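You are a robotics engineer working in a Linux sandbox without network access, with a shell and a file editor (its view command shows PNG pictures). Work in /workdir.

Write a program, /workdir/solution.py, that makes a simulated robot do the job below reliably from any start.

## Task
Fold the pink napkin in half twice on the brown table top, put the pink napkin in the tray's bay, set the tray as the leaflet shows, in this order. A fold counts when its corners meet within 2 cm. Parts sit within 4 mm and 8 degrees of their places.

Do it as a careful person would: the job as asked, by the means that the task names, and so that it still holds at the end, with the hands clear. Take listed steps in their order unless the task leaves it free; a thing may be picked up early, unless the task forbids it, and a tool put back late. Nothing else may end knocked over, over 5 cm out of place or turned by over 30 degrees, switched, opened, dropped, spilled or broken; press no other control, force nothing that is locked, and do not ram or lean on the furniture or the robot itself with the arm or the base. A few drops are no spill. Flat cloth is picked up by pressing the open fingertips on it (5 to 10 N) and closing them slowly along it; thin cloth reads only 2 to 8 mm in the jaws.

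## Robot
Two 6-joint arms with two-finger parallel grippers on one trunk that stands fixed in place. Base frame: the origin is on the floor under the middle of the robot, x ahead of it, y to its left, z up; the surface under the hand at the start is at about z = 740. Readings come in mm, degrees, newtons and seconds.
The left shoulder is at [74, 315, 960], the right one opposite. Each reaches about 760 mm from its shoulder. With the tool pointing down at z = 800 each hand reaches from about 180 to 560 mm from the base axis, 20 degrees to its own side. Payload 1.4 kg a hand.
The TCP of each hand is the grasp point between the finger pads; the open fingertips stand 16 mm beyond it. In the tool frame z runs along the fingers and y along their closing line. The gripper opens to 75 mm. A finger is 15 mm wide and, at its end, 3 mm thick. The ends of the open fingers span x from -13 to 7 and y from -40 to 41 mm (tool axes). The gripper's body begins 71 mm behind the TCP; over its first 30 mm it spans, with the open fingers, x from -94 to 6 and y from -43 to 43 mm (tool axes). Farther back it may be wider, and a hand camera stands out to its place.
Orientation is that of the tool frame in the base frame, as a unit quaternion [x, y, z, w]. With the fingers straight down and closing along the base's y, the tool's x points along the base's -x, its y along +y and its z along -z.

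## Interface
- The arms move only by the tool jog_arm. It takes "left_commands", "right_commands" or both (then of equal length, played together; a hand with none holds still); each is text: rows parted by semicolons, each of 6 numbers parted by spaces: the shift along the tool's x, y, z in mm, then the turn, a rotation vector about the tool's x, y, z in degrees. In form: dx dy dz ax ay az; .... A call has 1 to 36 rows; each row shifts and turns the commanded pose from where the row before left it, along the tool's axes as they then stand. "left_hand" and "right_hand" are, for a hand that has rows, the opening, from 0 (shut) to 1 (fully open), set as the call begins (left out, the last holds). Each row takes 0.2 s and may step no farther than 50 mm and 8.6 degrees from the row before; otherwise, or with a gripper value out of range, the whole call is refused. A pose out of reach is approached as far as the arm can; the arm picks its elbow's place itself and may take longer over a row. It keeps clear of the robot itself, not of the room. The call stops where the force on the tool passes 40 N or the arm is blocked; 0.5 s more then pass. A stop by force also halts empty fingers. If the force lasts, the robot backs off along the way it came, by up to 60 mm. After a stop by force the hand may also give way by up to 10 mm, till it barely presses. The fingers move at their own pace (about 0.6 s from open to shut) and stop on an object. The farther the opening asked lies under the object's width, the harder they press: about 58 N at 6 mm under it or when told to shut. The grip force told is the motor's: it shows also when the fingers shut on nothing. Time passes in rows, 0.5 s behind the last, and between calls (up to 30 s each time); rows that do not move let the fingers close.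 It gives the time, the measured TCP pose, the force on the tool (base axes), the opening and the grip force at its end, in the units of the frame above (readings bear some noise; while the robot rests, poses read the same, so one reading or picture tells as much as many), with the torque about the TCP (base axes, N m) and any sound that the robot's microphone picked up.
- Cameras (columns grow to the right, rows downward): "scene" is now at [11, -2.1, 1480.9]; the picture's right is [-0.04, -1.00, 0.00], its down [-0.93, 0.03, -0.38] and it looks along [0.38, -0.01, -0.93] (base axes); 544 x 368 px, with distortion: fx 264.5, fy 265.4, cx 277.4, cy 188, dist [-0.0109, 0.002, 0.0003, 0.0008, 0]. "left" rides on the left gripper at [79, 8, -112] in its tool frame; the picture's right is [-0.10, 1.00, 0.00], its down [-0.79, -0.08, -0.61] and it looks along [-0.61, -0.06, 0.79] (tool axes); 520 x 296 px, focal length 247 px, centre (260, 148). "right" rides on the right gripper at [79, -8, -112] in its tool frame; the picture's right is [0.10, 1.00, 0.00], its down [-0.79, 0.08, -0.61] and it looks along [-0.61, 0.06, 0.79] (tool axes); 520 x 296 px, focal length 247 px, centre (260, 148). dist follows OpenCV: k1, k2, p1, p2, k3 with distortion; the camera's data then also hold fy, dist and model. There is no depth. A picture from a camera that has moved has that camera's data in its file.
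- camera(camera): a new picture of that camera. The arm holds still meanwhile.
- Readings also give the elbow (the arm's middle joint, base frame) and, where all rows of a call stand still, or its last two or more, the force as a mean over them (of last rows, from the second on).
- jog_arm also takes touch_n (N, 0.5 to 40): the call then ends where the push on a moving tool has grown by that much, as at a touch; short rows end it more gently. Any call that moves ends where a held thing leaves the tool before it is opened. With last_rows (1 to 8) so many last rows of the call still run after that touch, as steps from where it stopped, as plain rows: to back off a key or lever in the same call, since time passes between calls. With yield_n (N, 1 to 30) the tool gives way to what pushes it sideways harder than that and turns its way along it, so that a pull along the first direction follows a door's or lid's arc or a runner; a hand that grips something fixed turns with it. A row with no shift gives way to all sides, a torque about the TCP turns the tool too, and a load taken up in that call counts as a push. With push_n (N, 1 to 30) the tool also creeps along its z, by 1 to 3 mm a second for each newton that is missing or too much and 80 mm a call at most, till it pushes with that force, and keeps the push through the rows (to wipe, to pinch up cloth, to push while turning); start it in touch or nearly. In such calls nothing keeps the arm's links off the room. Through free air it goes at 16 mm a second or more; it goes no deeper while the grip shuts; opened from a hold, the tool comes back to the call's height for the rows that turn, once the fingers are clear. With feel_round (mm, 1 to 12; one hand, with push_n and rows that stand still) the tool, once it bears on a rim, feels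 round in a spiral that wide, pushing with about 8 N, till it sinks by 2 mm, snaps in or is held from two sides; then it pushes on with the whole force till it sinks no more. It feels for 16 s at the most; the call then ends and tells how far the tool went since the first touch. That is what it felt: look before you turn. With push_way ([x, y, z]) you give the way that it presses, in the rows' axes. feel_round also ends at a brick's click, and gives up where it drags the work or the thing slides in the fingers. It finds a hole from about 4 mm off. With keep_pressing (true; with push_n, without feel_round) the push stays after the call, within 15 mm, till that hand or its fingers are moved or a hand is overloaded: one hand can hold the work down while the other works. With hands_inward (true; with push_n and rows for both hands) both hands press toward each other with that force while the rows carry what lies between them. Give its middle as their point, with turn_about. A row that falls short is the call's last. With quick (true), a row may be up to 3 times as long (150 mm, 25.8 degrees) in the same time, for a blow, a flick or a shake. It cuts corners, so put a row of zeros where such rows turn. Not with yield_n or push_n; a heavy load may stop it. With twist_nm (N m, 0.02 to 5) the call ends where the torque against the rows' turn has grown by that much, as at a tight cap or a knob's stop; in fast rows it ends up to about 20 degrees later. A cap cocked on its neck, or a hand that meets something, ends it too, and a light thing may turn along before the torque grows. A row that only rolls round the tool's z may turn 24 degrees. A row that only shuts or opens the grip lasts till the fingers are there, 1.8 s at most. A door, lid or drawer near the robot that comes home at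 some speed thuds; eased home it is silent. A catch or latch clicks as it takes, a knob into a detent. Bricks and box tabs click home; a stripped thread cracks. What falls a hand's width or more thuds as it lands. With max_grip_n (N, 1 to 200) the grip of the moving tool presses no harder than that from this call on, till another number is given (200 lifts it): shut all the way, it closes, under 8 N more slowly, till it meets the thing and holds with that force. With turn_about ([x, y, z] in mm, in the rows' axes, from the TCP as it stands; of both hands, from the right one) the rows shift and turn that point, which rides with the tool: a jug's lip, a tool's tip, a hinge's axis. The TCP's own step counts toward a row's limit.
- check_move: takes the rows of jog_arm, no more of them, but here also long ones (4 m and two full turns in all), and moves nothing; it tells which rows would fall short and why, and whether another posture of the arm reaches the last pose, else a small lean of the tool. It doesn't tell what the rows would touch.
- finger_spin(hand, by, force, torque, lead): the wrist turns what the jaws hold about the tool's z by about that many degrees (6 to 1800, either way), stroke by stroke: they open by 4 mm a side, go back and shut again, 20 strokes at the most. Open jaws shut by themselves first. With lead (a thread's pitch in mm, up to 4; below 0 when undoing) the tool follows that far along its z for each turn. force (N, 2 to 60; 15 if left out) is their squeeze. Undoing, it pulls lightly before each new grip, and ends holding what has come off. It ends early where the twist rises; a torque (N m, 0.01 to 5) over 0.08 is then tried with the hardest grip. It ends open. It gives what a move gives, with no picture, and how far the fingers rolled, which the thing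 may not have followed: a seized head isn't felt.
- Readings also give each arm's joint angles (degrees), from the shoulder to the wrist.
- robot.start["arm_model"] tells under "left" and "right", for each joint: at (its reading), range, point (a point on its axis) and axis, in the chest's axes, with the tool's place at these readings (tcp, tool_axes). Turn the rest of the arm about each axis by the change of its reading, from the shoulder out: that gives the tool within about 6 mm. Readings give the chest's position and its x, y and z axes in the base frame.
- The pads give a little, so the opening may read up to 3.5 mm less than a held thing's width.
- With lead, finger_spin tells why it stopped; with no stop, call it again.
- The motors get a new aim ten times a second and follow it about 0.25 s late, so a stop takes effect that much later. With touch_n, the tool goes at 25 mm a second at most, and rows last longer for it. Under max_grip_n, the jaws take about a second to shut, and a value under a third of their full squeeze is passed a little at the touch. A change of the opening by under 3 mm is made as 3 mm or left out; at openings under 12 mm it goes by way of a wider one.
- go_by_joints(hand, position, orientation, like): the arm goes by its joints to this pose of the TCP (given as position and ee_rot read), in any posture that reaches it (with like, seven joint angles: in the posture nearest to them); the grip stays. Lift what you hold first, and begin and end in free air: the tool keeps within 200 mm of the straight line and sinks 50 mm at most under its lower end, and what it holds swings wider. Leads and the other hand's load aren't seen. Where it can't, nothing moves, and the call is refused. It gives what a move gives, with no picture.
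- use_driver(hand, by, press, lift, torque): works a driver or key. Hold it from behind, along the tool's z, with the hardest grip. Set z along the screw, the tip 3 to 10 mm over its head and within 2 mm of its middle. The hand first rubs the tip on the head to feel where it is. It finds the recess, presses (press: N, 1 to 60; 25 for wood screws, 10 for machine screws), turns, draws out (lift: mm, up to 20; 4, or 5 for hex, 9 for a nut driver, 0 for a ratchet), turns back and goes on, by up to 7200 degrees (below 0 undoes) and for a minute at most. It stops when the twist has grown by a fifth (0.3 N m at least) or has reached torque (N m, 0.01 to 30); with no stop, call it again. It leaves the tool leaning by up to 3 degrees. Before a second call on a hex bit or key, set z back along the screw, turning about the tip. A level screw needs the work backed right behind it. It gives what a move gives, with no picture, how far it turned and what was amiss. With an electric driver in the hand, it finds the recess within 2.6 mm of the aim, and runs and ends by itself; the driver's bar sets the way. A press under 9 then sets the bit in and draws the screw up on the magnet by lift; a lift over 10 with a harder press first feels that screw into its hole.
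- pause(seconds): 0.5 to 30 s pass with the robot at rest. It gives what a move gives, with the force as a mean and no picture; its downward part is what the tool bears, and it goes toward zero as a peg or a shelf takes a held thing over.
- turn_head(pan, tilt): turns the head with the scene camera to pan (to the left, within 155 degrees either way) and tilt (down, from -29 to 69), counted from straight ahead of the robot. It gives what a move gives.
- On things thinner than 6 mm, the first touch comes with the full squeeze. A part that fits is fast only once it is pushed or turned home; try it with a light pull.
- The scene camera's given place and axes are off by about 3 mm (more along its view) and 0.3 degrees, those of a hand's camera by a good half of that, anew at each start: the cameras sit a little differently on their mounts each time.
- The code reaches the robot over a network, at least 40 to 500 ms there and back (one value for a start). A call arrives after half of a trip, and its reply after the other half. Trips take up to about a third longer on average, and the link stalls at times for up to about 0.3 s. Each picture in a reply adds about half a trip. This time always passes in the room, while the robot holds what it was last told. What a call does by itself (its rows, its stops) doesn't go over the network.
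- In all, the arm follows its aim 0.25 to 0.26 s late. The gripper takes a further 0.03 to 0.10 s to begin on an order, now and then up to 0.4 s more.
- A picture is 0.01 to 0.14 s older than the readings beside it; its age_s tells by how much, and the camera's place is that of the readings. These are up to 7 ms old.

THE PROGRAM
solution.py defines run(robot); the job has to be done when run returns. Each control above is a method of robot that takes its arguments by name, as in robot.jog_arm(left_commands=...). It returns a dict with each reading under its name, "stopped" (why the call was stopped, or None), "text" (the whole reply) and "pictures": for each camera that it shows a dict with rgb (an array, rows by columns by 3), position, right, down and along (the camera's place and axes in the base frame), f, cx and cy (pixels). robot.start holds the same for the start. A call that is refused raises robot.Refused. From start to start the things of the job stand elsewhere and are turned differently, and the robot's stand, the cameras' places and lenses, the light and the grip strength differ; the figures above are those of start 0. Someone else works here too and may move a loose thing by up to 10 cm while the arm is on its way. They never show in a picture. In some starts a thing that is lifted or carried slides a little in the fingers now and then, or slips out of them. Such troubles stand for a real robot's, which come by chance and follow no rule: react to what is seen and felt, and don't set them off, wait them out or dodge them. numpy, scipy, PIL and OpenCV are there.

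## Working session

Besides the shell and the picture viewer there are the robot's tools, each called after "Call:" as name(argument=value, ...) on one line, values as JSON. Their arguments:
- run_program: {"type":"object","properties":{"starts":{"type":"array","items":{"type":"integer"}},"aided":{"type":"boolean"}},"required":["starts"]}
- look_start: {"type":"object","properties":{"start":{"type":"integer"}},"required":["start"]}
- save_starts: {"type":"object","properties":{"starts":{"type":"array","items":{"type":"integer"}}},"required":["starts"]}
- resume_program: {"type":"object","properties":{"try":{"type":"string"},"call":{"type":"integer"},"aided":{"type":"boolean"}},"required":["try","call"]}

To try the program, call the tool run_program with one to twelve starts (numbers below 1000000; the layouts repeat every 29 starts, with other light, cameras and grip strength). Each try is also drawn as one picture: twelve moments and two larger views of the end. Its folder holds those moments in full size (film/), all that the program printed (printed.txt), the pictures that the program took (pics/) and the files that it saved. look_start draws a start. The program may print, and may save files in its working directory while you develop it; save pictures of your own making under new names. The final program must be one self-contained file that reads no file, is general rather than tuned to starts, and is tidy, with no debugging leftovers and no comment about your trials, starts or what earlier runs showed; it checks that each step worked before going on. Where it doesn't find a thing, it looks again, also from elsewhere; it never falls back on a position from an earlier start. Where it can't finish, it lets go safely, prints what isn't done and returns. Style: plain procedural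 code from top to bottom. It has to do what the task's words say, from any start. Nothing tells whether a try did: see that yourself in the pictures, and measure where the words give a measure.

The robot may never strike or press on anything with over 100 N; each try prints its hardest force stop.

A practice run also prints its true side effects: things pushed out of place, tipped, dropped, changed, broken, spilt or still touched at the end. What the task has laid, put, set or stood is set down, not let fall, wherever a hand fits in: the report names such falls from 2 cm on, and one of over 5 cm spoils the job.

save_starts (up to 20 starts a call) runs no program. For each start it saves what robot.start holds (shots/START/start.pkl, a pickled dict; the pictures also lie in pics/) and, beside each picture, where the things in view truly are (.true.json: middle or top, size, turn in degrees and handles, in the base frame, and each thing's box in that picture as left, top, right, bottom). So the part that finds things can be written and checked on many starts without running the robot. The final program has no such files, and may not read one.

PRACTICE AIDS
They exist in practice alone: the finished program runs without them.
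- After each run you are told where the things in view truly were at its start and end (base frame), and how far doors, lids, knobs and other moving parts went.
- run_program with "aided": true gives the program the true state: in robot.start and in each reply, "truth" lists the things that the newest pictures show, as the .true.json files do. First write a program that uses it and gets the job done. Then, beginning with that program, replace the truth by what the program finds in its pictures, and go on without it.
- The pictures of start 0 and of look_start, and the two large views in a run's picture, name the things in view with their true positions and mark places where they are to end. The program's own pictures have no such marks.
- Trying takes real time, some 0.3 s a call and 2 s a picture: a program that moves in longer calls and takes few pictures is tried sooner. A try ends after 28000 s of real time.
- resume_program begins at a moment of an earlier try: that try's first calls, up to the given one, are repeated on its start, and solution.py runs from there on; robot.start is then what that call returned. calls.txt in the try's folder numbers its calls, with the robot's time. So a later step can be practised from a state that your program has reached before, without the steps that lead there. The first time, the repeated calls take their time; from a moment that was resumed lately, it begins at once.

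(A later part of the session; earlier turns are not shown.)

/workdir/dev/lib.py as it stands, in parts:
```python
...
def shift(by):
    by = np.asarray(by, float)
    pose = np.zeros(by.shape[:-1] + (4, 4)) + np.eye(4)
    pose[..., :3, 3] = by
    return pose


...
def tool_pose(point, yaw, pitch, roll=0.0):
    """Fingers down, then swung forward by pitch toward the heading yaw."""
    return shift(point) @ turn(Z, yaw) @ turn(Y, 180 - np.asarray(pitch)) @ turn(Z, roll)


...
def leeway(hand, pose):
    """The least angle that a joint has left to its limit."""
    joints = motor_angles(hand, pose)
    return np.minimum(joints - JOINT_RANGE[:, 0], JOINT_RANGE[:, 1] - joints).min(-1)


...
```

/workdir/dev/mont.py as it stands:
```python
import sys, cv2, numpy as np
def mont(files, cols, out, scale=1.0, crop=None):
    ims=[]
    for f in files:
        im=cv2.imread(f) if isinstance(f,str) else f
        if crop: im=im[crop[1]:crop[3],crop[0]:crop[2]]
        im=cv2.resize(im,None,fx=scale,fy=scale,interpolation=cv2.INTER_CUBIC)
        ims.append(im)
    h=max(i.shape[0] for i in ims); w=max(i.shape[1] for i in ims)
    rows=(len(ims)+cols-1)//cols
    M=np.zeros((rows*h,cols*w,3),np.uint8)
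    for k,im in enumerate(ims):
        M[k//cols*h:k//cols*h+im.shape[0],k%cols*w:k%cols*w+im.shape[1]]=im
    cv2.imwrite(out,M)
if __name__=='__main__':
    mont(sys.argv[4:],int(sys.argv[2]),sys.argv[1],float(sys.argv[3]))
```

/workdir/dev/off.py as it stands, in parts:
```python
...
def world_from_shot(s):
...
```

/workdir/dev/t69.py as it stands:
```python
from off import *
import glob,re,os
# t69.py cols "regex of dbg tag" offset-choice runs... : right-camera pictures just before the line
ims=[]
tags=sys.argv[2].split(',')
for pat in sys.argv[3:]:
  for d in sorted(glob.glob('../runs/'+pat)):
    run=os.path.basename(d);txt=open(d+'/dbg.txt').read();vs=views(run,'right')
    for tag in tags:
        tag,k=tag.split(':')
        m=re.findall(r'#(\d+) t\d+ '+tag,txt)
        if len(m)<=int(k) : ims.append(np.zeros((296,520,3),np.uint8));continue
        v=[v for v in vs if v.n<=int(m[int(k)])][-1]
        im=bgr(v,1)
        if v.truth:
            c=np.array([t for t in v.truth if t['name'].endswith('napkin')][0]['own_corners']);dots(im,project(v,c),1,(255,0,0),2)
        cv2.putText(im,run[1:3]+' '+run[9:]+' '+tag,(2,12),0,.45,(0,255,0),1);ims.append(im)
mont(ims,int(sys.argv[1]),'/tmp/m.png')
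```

View /tmp/m.png

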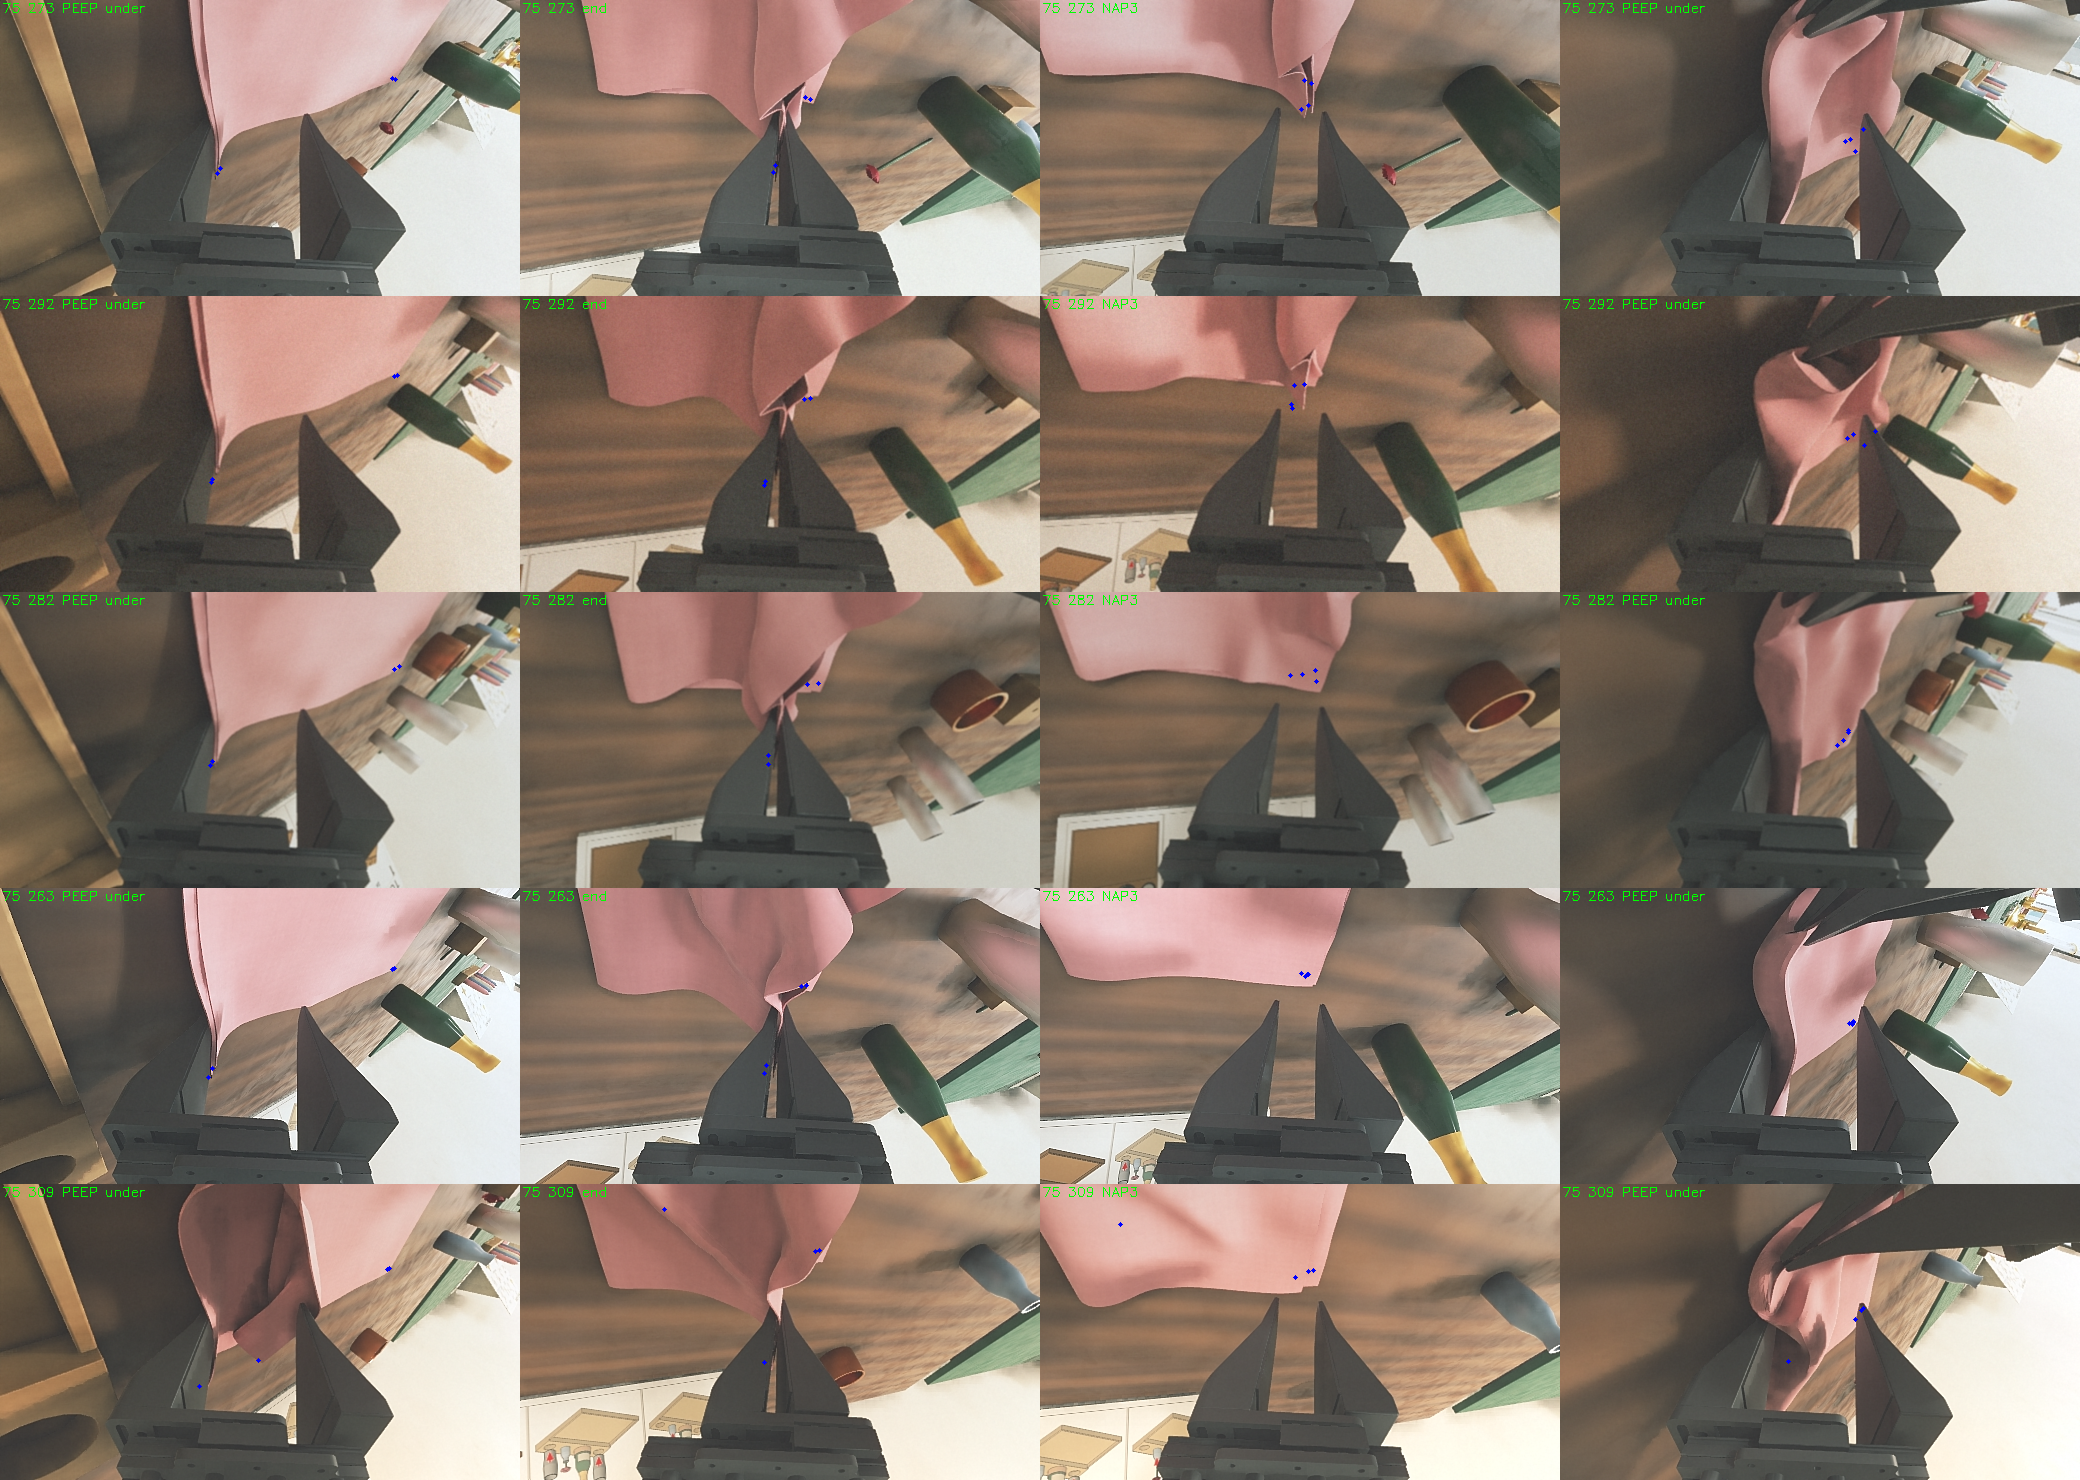

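```bash
cd /workdir/dev; cat off.py | head -60; grep -h " strip \| tips " ../runs/075*/dbg.txt | cut -c1-150 | head -30
```

```text
import sys; sys.path.insert(0,'/workdir/dev')
import lib as L, numpy as np, pickle, cv2, json, copy, time
from lib import *
from mont import mont
from lg import shot, get
np.set_printoptions(precision=1,suppress=True,linewidth=170)
L.dbg=lambda *a: print(*[('%.1f'%x if isinstance(x,float) else x) for x in a])
class One:
    def __init__(s,r): s.r=r
    def camera(s,camera): return s.r
def load(run): return pickle.load(open(f'/workdir/runs/{run}/log.pkl','rb'))
def views(run,cam=None):
    o=[]
    for i,(name,kw,r,arm) in enumerate(load(run)):
        if name=='camera' and (cam is None or kw['camera']==cam):
            ARM.update(arm);WORLD.robot=One(r);v=look(kw['camera']);v.n=i;v.truth=r.get('truth');v.arm=arm;o.append(v)
    return o
def shotview(s,cam='scene'):
    d,th=shot(s);start_arms(d);WORLD.robot=One(d);return look(cam),th
def bgr(v,k=1): return cv2.resize(v.rgb[...,::-1].astype(np.uint8),None,fx=k,fy=k,interpolation=cv2.INTER_CUBIC)
def dots(im,px,k=1,c=(0,255,0),r=1):
    for p in np.reshape(px,(-1,2)):
        if abs(p).max()<5000: cv2.circle(im,tuple(((p+.5)*k-.5).round().astype(int).tolist()),r,c,-1)
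    return im
def world_from_shot(s):
    "truth world of a saved start; hands parked"
    d,th=shot(s);start_arms(d)
    for h in SIDE: ARM[h].joints=joints_for(h,parking_pose(h))
    WORLD.things=[];nap=None
    for t in th:
        kind=t['name'].split()[-1];c=np.array(t.get('centre',t.get('top')))
        if kind in PROFILE: WORLD.things.append(Record(kind=kind,seat=None,shown=0,pose=shift(c)@turn(Z,t['yaw'])@turn(Y,t['tilt'])@shift([0,0,-height_of(kind)/2])))
        if kind=='tray': WORLD.tray=shift([*c[:2],TABLE])@turn(Z,t['yaw']+90)
        if kind=='napkin': nap=np.array(t['own_corners'])
    lf=[t for t in th if t['name']=='leaflet']
    WORLD.leaflet=shift([*lf[0]['centre'][:2],TABLE])@turn(Z,lf[0]['yaw']+90)@shift([-96,0,0]) if lf else shift([nap[:,0].max()+25,nap[:,1].mean(),TABLE])
    WORLD.table=place_of(WORLD.tray)+[190,325,0]
    return nap
def truth_things(truth):
    o=[]
    for t in truth or []:
        kind=t['name'].split()[-1];c=np.array(t.get('centre',t.get('top')))
        if kind in PROFILE: o.append(Record(kind=kind,c=c,pose=shift(c)@turn(Z,t['yaw'])@turn(Y,t['tilt'])@shift([0,0,-height_of(kind)/2])))
        if kind=='tray': WORLD.tray=shift([*c[:2],TABLE])@turn(Z,t['yaw']+90)
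    WORLD.leaflet=shift([900,0,740]);WORLD.things=o
    return o
def draw(v,t,pose,k=2,im=None,c=(0,255,0)):
    im=bgr(v,k) if im is None else im
    p,n,m=seen_outline(v,t,pose)
    return dots(im,project(v,carried(pose,p)),k,c,1) if len(p) else im
def crop(im,v,t,pose,k,size=420):
    c=project(v,carried(pose,np.array([[0,0,height_of(t.kind)/2]])))[0]*k
    return cv2.getRectSubPix(im,(size,size),tuple(c.astype(float)))
#102 t245 strip [ 374.9 -192.8    2.1] corner [154.8  -0.1] [153.9  -0.7   0. ] 322.1 c [155 323 153   6 151  -3 155 318]
#130 t302 tips -24,-29,12 -122,-53,27 miss 3,-1,4 -4,-2,1
#99 t251 strip [ 371.1 -146.9    1.1] corner [155.9  -1.2] [154.    0.4   0. ] 322.3 c [155 323 154   6 150  -2 154 320]
#130 t318 tips -22,-26,11 -121,-52,25 miss 5,-2,3 -2,-2,1
#104 t248 strip [ 371.3 -199.8   -0. ] corner [155.2  -0.5] [153.2  -1.5   0. ] 321.5 c [154 325 153   7 151  -1 155 321]
#135 t309 tips -21,-29,9 -116,-50,23 miss 6,-1,4 -2,-1,2
#104 t263 strip [ 376.4 -242.2    1.4] corner [154.8  -0.8] [151.7  -1.7   0. ] 318.9 c [153 320 150   4 146  -4 150 318]
#135 t331 tips -38,-24,8 -129,-51,23 miss 6,-5,4 -4,-2,1
#101 t264 strip [ 363.8 -131.9   -3.1] corner [157.   -1.1] [158.6   1.4   0. ] 324.7 c [146 324 151   6 149  -5 151 318]
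#134 t336 tips -22,-21,15 -124,-37,25 miss 4,1,2 -3,0,4
#97 t256 strip [ 367.1 -203.3    0. ] corner [160.3  -0.5] [158.3   0.8   0. ] 321.7 c [148 334 154  19 154   8 151 331]
#129 t324 tips -20,-42,9 -121,-59,23 miss 4,0,3 -3,-4,1
#96 t259 strip [ 372.2 -189.3    1.4] corner [157.2   0.6] [155.1   0.7   0. ] 320.6 c [161 320 163   4 161  -5 163 316]
#126 t328 tips -33,-29,11 -129,-54,27 miss 7,-1,5 -3,0,1
#100 t251 strip [ 363.4 -146.1   -0.9] corner [154.7  -1.3] [154.1  -2.5   0. ] 323.0 c [157 328 153  10 149   2 155 323]
#131 t318 tips -29,-35,13 -120,-54,27 miss 9,2,5 -6,-1,3
#104 t252 strip [ 369.5 -203.    -0. ] corner [157.8  -0.3] [158.2   0.    0. ] 321.0 c [154 325 160  11 158   0 156 322]
#132 t310 tips -28,-25,11 -131,-46,22 miss 2,1,2 -3,-1,3
#110 t327 strip [ 370.  -244.    -1.2] corner [160.9   0.8] [159.3   0.3   0. ] 324.3 c [149 322 152   7 152  -4 150 319]
#141 t393 tips -5,-24,13 -118,-49,24 miss 1,-2,1 2,0,2
#102 t248 strip [ 365.8 -141.1   -1.2] corner [158.5  -0.9] [160.    1.3   0. ] 321.8 c [156 324 158   7 157  -2 158 319]
#133 t313 tips -26,-24,18 -125,-47,27 miss 6,0,4 -2,1,7
#105 t270 strip [ 376.4 -192.4    3.6] corner [154.8  -0.3] [150.2   1.5   0. ] 321.0 c [162 325 158   8 153   0 160 319]
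#135 t336 tips -29,-27,14 -122,-57,25 miss 5,0,2 -3,-2,3
```

```bash
cd /workdir/dev; grep -h " end \| crease c0\| corner c0" ../runs/075_start{263,273,292,282}/dbg.txt | cut -c1-190 | head -30
cat > t71.py <<'E'
from off import *
world_from_shot(2)
# left hand: which (yaw, pitch, roll) are reachable at the start and at the end of fold 2
for p in ([388,-205,742],[388,-160,742],[388,-95,742]):
    print('start',p)
    for lean in (40,50):
        print(' lean',lean,[(yaw,int(leeway('left',tool_pose(np.array(p,float),yaw,lean,90)@shift([1.5,15,-16])))) for yaw in (-30,-20,-10,0,10,20)])
for p in ([388,0,764],[388,60,764]):
    print('end',p)
    for lean in (30,40,50):
      for yaw in (-20,-10,0,10,20,30):
        print(' lean',lean,'yaw',yaw,[(r,int(leeway('left',tool_pose(np.array(p,float),yaw,lean,r)@shift([1.5,0,-16])))) for r in (-90,-75,-60,-45,-30)])
E
python3 t71.py
```

```text
#116 t268 crease c0 [518 136 741] c3 [ 0 -5  0] c1 [  10 -317    1] c2-c1 [ -2 -10   1] top 28.0 [1.9, 16.2]
#126 t290 corner c0 [516 126 741] c3 [ 1 -5  0] c1 [   6 -300   33] c2-c1 [-2 -6  4] top 38.0 [1.9, 2.2]
#129 t299 end [152.7 279.4   0. ] guess [147.8 281.2] c [147 272 137 204 134 200 148 267] holds [-131.9   24.4] [-28.5  29.5]
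#155 t349 crease c0 [515  95 741] x [0 0 2 0] y [ 0 -1 -5 -6] z [0 1 2 0] MAX 6.0 top 26.0 [3.2, 24.0]
#169 t382 corner c0 [512  93 741] x [0 1 3 0] y [ 0 -1 -5 -7] z [0 1 2 0] MAX 7.0 top 41.0 [1.9, 3.0]
#121 t275 crease c0 [525 125 744] c3 [ 1 -4 -3] c1 [   0 -318   -2] c2-c1 [ -4 -10   0] top 27.0 [1.9, 16.3]
#131 t297 corner c0 [524 117 744] c3 [ 1 -4 -3] c1 [  -6 -300   29] c2-c1 [-2 -6  4] top 37.0 [1.9, 2.2]
#134 t306 end [157.4 280.1   0. ] guess [148.2 280.6] c [148 274 135 208 132 204 148 270] holds [-131.8   30.5] [-30.1  29.8]
#160 t356 crease c0 [523  83 743] x [ 0 -9  8  0] y [ 0  2 -6 -7] z [ 0 24 18 -2] MAX 28.9 top 43.0 [3.3, 24.1]
#171 t381 corner c0 [521  81 743] x [  0 -11  12   1] y [ 0 11 -3 -7] z [ 0 -2 -2 -2] MAX 26.9 top 46.0 [1.9, 2.6]
#109 t286 crease c0 [525 134 741] c3 [ 2 -4  0] c1 [   8 -318    1] c2-c1 [-2 -9  0] top 25.0 [2.0, 16.0]
#122 t315 corner c0 [522 132 741] c3 [ 2 -4  0] c1 [   8 -304   34] c2-c1 [-5 -5  3] top 38.0 [2.0, 2.0]
#125 t325 end [145.6 277.6   0. ] guess [150.2 277.5] c [149 270 143 198 137 195 151 265] holds [-134.2   31. ] [-29.7  29.4]
#155 t384 crease c0 [520 101 741] x [ 0 -3 -2  3] y [  0 -19 -18  -8] z [ 0 29 31  0] MAX 35.9 top 41.0 [1.2, 24.2]
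#180 t431 crease c0 [519 104 741] x [ 0 -4  0  3] y [  0 -15 -14  -8] z [ 0 29 27  0] MAX 32.9 top 41.0 [2.0, 24.2]
#190 t463 corner c0 [517 100 742] x [  0 -18   2   4] y [ 0 -5 -9 -8] z [ 0 22 19 -1] MAX 32.0 top 46.0 [1.6, 3.5]
#118 t295 crease c0 [527 181 743] c3 [ 4 -6 -2] c1 [ -15 -318   -1] c2-c1 [ -4 -10   0] top 26.0 [1.8, 16.2]
#130 t322 corner c0 [526 179 743] c3 [ 4 -7 -2] c1 [ -15 -305   26] c2-c1 [-4 -6  5] top 34.0 [1.8, 2.1]
#133 t333 end [146.1 225.9   0. ] guess [150.  223.6] c [135 217 135 147 130 143 139 209] holds [-134.1   34.2] [-28.2  28.5]
#163 t390 crease c0 [522  84 742] x [  0 -10  -5   2] y [ 0  7  7 -9] z [ 0 -1 -1 -1] MAX 20.0 top 54.0 [2.0, 24.1]
#175 t418 corner c0 [520  84 742] x [  0 -10  -6   2] y [ 0  7  9 -9] z [ 0 -1 -1 -1] MAX 20.0 top 46.0 [1.9, 7.8]
start [388, -205, 742]
 lean 40 [(-30, 39), (-20, 24), (-10, -8), (0, -8), (10, -8), (20, -8)]
 lean 50 [(-30, 52), (-20, 39), (-10, 19), (0, -8), (10, -8), (20, -8)]
start [388, -160, 742]
 lean 40 [(-30, 55), (-20, 48), (-10, 36), (0, 14), (10, -8), (20, -8)]
 lean 50 [(-30, 52), (-20, 53), (-10, 46), (0, 27), (10, -8), (20, -8)]
start [388, -95, 742]
 lean 40 [(-30, 52), (-20, 62), (-10, 57), (0, 52), (10, 38), (20, 18)]
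 lean 50 [(-30, 49), (-20, 55), (-10, 49), (0, 43), (10, 40), (20, 19)]
end [388, 0, 764]
 lean 30 yaw -20 [(-90, 8), (-75, 24), (-60, 39), (-45, 53), (-30, 60)]
 lean 30 yaw -10 [(-90, -2), (-75, 12), (-60, 27), (-45, 42), (-30, 57)]
 lean 30 yaw 0 [(-90, -15), (-75, 0), (-60, 16), (-45, 31), (-30, 46)]
 lean 30 yaw 10 [(-90, -28), (-75, -11), (-60, 3), (-45, 19), (-30, 34)]
 lean 30 yaw 20 [(-90, -41), (-75, -24), (-60, -8), (-45, 7), (-30, 22)]
 lean 30 yaw 30 [(-90, -54), (-75, -38), (-60, -21), (-45, -5), (-30, 10)]
 lean 40 yaw -20 [(-90, 9), (-75, 24), (-60, 39), (-45, 47), (-30, 49)]
 lean 40 yaw -10 [(-90, -2), (-75, 13), (-60, 28), (-45, 43), (-30, 52)]
 lean 40 yaw 0 [(-90, -15), (-75, 0), (-60, 16), (-45, 31), (-30, 46)]
 lean 40 yaw 10 [(-90, -29), (-75, -12), (-60, 3), (-45, 18), (-30, 33)]
 lean 40 yaw 20 [(-90, -43), (-75, -27), (-60, -11), (-45, 4), (-30, 20)]
 lean 40 yaw 30 [(-90, -58), (-75, -42), (-60, -25), (-45, -9), (-30, 6)]
 lean 50 yaw -20 [(-90, 11), (-75, 26), (-60, 36), (-45, 38), (-30, 40)]
 lean 50 yaw -10 [(-90, 0), (-75, 15), (-60, 30), (-45, 41), (-30, 43)]
 lean 50 yaw 0 [(-90, -13), (-75, 2), (-60, 18), (-45, 33), (-30, 47)]
 lean 50 yaw 10 [(-90, -28), (-75, -12), (-60, 3), (-45, 19), (-30, 34)]
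 lean 50 yaw 20 [(-90, -45), (-75, -29), (-60, -12), (-45, 3), (-30, 18)]
 lean 50 yaw 30 [(-90, -60), (-75, -46), (-60, -30), (-45, -13), (-30, 1)]
end [388, 60, 764]
 lean 30 yaw -20 [(-90, 16), (-75, 31), (-60, 45), (-45, 47), (-30, 49)]
 lean 30 yaw -10 [(-90, 4), (-75, 20), (-60, 35), (-45, 47), (-30, 50)]
 lean 30 yaw 0 [(-90, -7), (-75, 8), (-60, 23), (-45, 38), (-30, 52)]
 lean 30 yaw 10 [(-90, -20), (-75, -4), (-60, 11), (-45, 26), (-30, 41)]
 lean 30 yaw 20 [(-90, -34), (-75, -17), (-60, -1), (-45, 14), (-30, 29)]
 lean 30 yaw 30 [(-90, -47), (-75, -30), (-60, -14), (-45, 1), (-30, 17)]
 lean 40 yaw -20 [(-90, 16), (-75, 31), (-60, 34), (-45, 37), (-30, 39)]
 lean 40 yaw -10 [(-90, 5), (-75, 20), (-60, 35), (-45, 38), (-30, 40)]
 lean 40 yaw 0 [(-90, -7), (-75, 8), (-60, 23), (-45, 38), (-30, 43)]
 lean 40 yaw 10 [(-90, -21), (-75, -5), (-60, 10), (-45, 25), (-30, 40)]
 lean 40 yaw 20 [(-90, -36), (-75, -19), (-60, -3), (-45, 12), (-30, 27)]
 lean 40 yaw 30 [(-90, -51), (-75, -34), (-60, -18), (-45, -2), (-30, 13)]
 lean 50 yaw -20 [(-90, 17), (-75, 25), (-60, 26), (-45, 28), (-30, 30)]
 lean 50 yaw -10 [(-90, 6), (-75, 22), (-60, 28), (-45, 30), (-30, 32)]
 lean 50 yaw 0 [(-90, -5), (-75, 9), (-60, 25), (-45, 33), (-30, 35)]
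 lean 50 yaw 10 [(-90, -20), (-75, -4), (-60, 11), (-45, 26), (-30, 41)]
 lean 50 yaw 20 [(-90, -37), (-75, -20), (-60, -4), (-45, 11), (-30, 26)]
 lean 50 yaw 30 [(-90, -55), (-75, -38), (-60, -21), (-45, -5), (-30, 10)]
```

```bash
cd /workdir/dev; for s in 263 265 273 280 282 285 294 302 311 314; do echo == $s; awk '/NAP3/{f=1} f' ../runs/075_start$s/dbg.txt | grep -v "slide\|PEEP\|still\|CHECKP\|survey\|quarter\| | " | cut -d' ' -f2- | sed 's/  */ /g' | cut -c1-125; done; python3 t69.py 4 "PEEP before:0" 075_start309 075_start263;  cp /tmp/m.png /tmp/m1.png; python3 t69.py 4 "PEEP before:1,PEEP under:1" 075_start{263,265,273,280,282,285,294,311,314}
```

```text
== 263
t322 NAP3 c0 [514 93 741] x [ 0 -1 0 0] y [ 0 0 -3 -6] z [0 1 3 0] MAX 6.2 top 26.0 [13.8, 24.0]
t349 crease c0 [515 95 741] x [0 0 2 0] y [ 0 -1 -5 -6] z [0 1 2 0] MAX 6.0 top 26.0 [3.2, 24.0]
t382 corner c0 [512 93 741] x [0 1 3 0] y [ 0 -1 -5 -7] z [0 1 2 0] MAX 7.0 top 41.0 [1.9, 3.0]
t386 alone c0 [512 93 741] x [0 1 3 0] y [ 0 -1 -5 -7] z [0 1 2 0] MAX 7.0 top 38.0 [15.9, 3.0]
t397 there c0 [ 494 -300 749] x [0 2 2 0] y [ 0 -2 -6 -6] z [0 0 2 0] MAX 6.6 top 60.0 [15.9, 2.4]
t414 NAP4 c0 [ 494 -300 749] x [0 2 2 0] y [ 0 -2 -5 -5] z [0 0 2 0] MAX 5.7 top 32.0 [15.9, 46.2]
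== 265
t339 NAP3 c0 [510 94 742] x [ 0 5 10 0] y [ 0 4 1 -4] z [ 0 1 1 -1] MAX 11.4 top 27.0 [13.7, 23.9]
t367 crease c0 [510 97 742] x [ 0 5 10 0] y [ 0 2 -1 -5] z [ 0 0 1 -1] MAX 11.0 top 21.0 [1.5, 23.9]
t397 corner c0 [504 103 742] x [0 3 8 0] y [ 0 2 -1 -4] z [ 0 1 1 -1] MAX 8.8 top 34.0 [1.5, 3.4]
t402 alone c0 [504 103 742] x [0 3 8 0] y [ 0 2 -1 -4] z [ 0 1 1 -1] MAX 8.8 top 34.0 [15.6, 3.4]
t412 there c0 [ 535 -244 750] x [0 4 9 0] y [ 0 -3 -5 -2] z [ 0 0 0 -1] MAX 10.3 top 65.0 [15.6, 3.4]
t429 NAP4 c0 [ 535 -243 750] x [0 4 9 0] y [ 0 -4 -6 -2] z [ 0 0 0 -1] MAX 10.8 top 34.0 [15.6, 46.0]
== 273
t329 NAP3 c0 [522 79 744] x [ 0 -5 4 0] y [ 0 -13 -14 -6] z [ 0 31 26 -3] MAX 35.1 top 42.0 [13.7, 24.1]
t356 crease c0 [523 83 743] x [ 0 -9 8 0] y [ 0 2 -6 -7] z [ 0 24 18 -2] MAX 28.9 top 43.0 [3.3, 24.1]
t381 corner c0 [521 81 743] x [ 0 -11 12 1] y [ 0 11 -3 -7] z [ 0 -2 -2 -2] MAX 26.9 top 46.0 [1.9, 2.6]
t386 alone c0 [521 81 743] x [ 0 -11 12 1] y [ 0 11 -3 -7] z [ 0 -2 -2 -2] MAX 26.9 top 46.0 [15.9, 2.6]
t397 there c0 [ 563 -318 751] x [0 0 0 0] y [ 0 32 -5 -9] z [ 0 -2 -2 -2] MAX 41.0 top 85.0 [15.9, 2.2]
t414 NAP4 c0 [ 563 -318 751] x [0 0 0 0] y [ 0 30 -6 -10] z [ 0 -2 -2 -3] MAX 40.0 top 35.0 [15.9, 45.9]
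== 280
t353 NAP3 c0 [522 34 745] x [ 0 -20 -15 -3] y [ 0 8 1 -3] z [ 0 -3 -2 -4] MAX 21.7 top 27.0 [13.8, 24.0]
t388 crease c0 [522 36 745] x [ 0 -20 -16 -3] y [ 0 7 1 -3] z [ 0 -3 -2 -4] MAX 21.4 top 28.0 [3.5, 24.0]
t422 corner c0 [513 33 745] x [ 0 -21 -16 -4] y [ 0 6 1 -4] z [ 0 -3 -2 -4] MAX 22.0 top 41.0 [2.2, 3.0]
t426 alone c0 [513 33 745] x [ 0 -21 -16 -4] y [ 0 6 1 -3] z [ 0 -3 -2 -4] MAX 22.0 top 41.0 [16.2, 3.0]
t438 there c0 [ 450 -368 753] x [ 0 -19 -14 -4] y [ 0 4 -1 -2] z [ 0 -2 -2 -4] MAX 19.5 top 77.0 [16.2, 2.7]
t459 NAP4 c0 [ 450 -368 753] x [ 0 -19 -14 -4] y [ 0 5 -1 -2] z [ 0 -2 -2 -4] MAX 19.7 top 32.0 [16.2, 45.6]
== 282
t358 NAP3 c0 [521 82 742] x [ 0 -10 -5 2] y [ 0 7 7 -9] z [ 0 7 13 -1] MAX 22.4 top 33.0 [13.8, 24.1]
t390 crease c0 [522 84 742] x [ 0 -10 -5 2] y [ 0 7 7 -9] z [ 0 -1 -1 -1] MAX 20.0 top 54.0 [2.0, 24.1]
t418 corner c0 [520 84 742] x [ 0 -10 -6 2] y [ 0 7 9 -9] z [ 0 -1 -1 -1] MAX 20.0 top 46.0 [1.9, 7.8]
t423 alone c0 [520 83 742] x [ 0 -10 -6 2] y [ 0 7 9 -9] z [ 0 -1 -1 -1] MAX 20.0 top 46.0 [15.9, 7.8]
t433 there c0 [ 563 -272 750] x [ 0 -7 -3 0] y [ 0 9 8 -9] z [ 0 -1 0 -1] MAX 19.3 top 79.0 [15.9, 7.8]
t451 NAP4 c0 [ 563 -271 750] x [ 0 -7 -4 0] y [ 0 11 11 -10] z [ 0 1 1 -1] MAX 22.2 top 32.0 [15.9, 45.8]
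== 285
t345 NAP3 c0 [514 90 743] x [0 3 3 3] y [ 0 0 -2 -4] z [ 0 2 5 -2] MAX 7.3 top 34.0 [13.8, 24.0]
t376 MISHAP the fingers have missed the napkin
t426 MISHAP the fingers have missed the napkin
== 294
t339 NAP3 c0 [520 100 742] x [ 0 -6 -4 -2] y [ 0 2 1 -8] z [ 0 0 1 -1] MAX 10.8 top 23.0 [14.0, 24.0]
t368 crease c0 [520 97 742] x [ 0 -6 -4 -3] y [ 0 2 1 -9] z [ 0 0 0 -1] MAX 11.4 top 25.0 [1.8, 24.0]
t395 corner c0 [516 84 742] x [ 0 -4 -3 -3] y [ 0 6 6 -8] z [ 0 -1 -1 -1] MAX 14.0 top 37.0 [1.8, 3.0]
t400 alone c0 [516 84 742] x [ 0 -4 -3 -3] y [ 0 6 6 -8] z [ 0 -1 -1 -1] MAX 14.0 top 37.0 [16.0, 3.0]
t411 there c0 [ 546 -277 750] x [ 0 -11 -3 -4] y [ 0 29 10 -9] z [ 0 -1 1 -1] MAX 38.6 top 66.0 [16.0, 2.8]
t428 NAP4 c0 [ 546 -277 750] x [ 0 -11 -3 -4] y [ 0 29 9 -9] z [ 0 -1 1 -1] MAX 38.6 top 43.0 [16.0, 46.0]
== 302
t330 NAP3 c0 [522 81 742] x [ 0 -1 4 2] y [ 0 3 6 -4] z [ 0 0 1 -1] MAX 10.4 top 28.0 [13.8, 24.0]
t361 MISHAP the fingers have missed the napkin
t402 MISHAP the fingers have missed the napkin
t557 MISHAP the fingers have missed the napkin
== 311
t334 NAP3 c0 [523 94 741] x [ 0 -4 3 2] y [ 0 8 4 -6] z [0 0 2 0] MAX 15.2 top 26.0 [13.9, 24.0]
t360 crease c0 [522 101 741] x [ 0 -5 2 2] y [ 0 6 2 -6] z [0 1 2 0] MAX 13.9 top 34.0 [2.4, 24.0]
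t394 corner c0 [519 96 741] x [ 0 -5 3 2] y [ 0 6 2 -6] z [0 0 2 0] MAX 13.9 top 50.0 [2.2, 2.6]
t404 alone c0 [519 96 741] x [ 0 -5 3 2] y [ 0 6 2 -6] z [0 0 2 0] MAX 13.9 top 50.0 [16.3, 2.6]
t414 there c0 [ 554 -266 749] x [ 0 -2 5 1] y [ 0 5 -1 -7] z [0 0 1 0] MAX 12.4 top 78.0 [16.3, 2.6]
t431 NAP4 c0 [ 554 -265 749] x [ 0 -2 5 1] y [ 0 4 -1 -8] z [0 0 1 0] MAX 12.4 top 35.0 [16.3, 45.6]
== 314
t358 NAP3 c0 [509 100 742] x [ 0 3 10 -3] y [ 0 11 3 -7] z [ 0 -1 4 -1] MAX 19.0 top 27.0 [13.8, 24.1]
t389 MISHAP the fingers have missed the napkin
t437 crease c0 [508 110 742] x [ 0 3 9 -2] y [ 0 12 5 -7] z [ 0 -1 3 -1] MAX 19.6 top 24.0 [1.9, 24.1]
t465 corner c0 [507 115 742] x [ 0 0 5 -1] y [ 0 8 1 -7] z [ 0 0 2 -1] MAX 15.1 top 32.0 [1.2, 2.5]
t470 alone c0 [508 115 742] x [ 0 0 4 -2] y [ 0 8 1 -7] z [ 0 0 1 -1] MAX 15.2 top 33.0 [16.2, 2.5]
t481 there c0 [ 488 -284 750] x [ 0 -2 8 -1] y [ 0 1 -11 -6] z [ 0 0 1 -1] MAX 15.7 top 60.0 [16.2, 2.5]
t499 NAP4 c0 [ 488 -284 750] x [ 0 -2 7 -1] y [ 0 1 -11 -6] z [ 0 0 1 -1] MAX 15.0 top 32.0 [16.2, 45.4]
```

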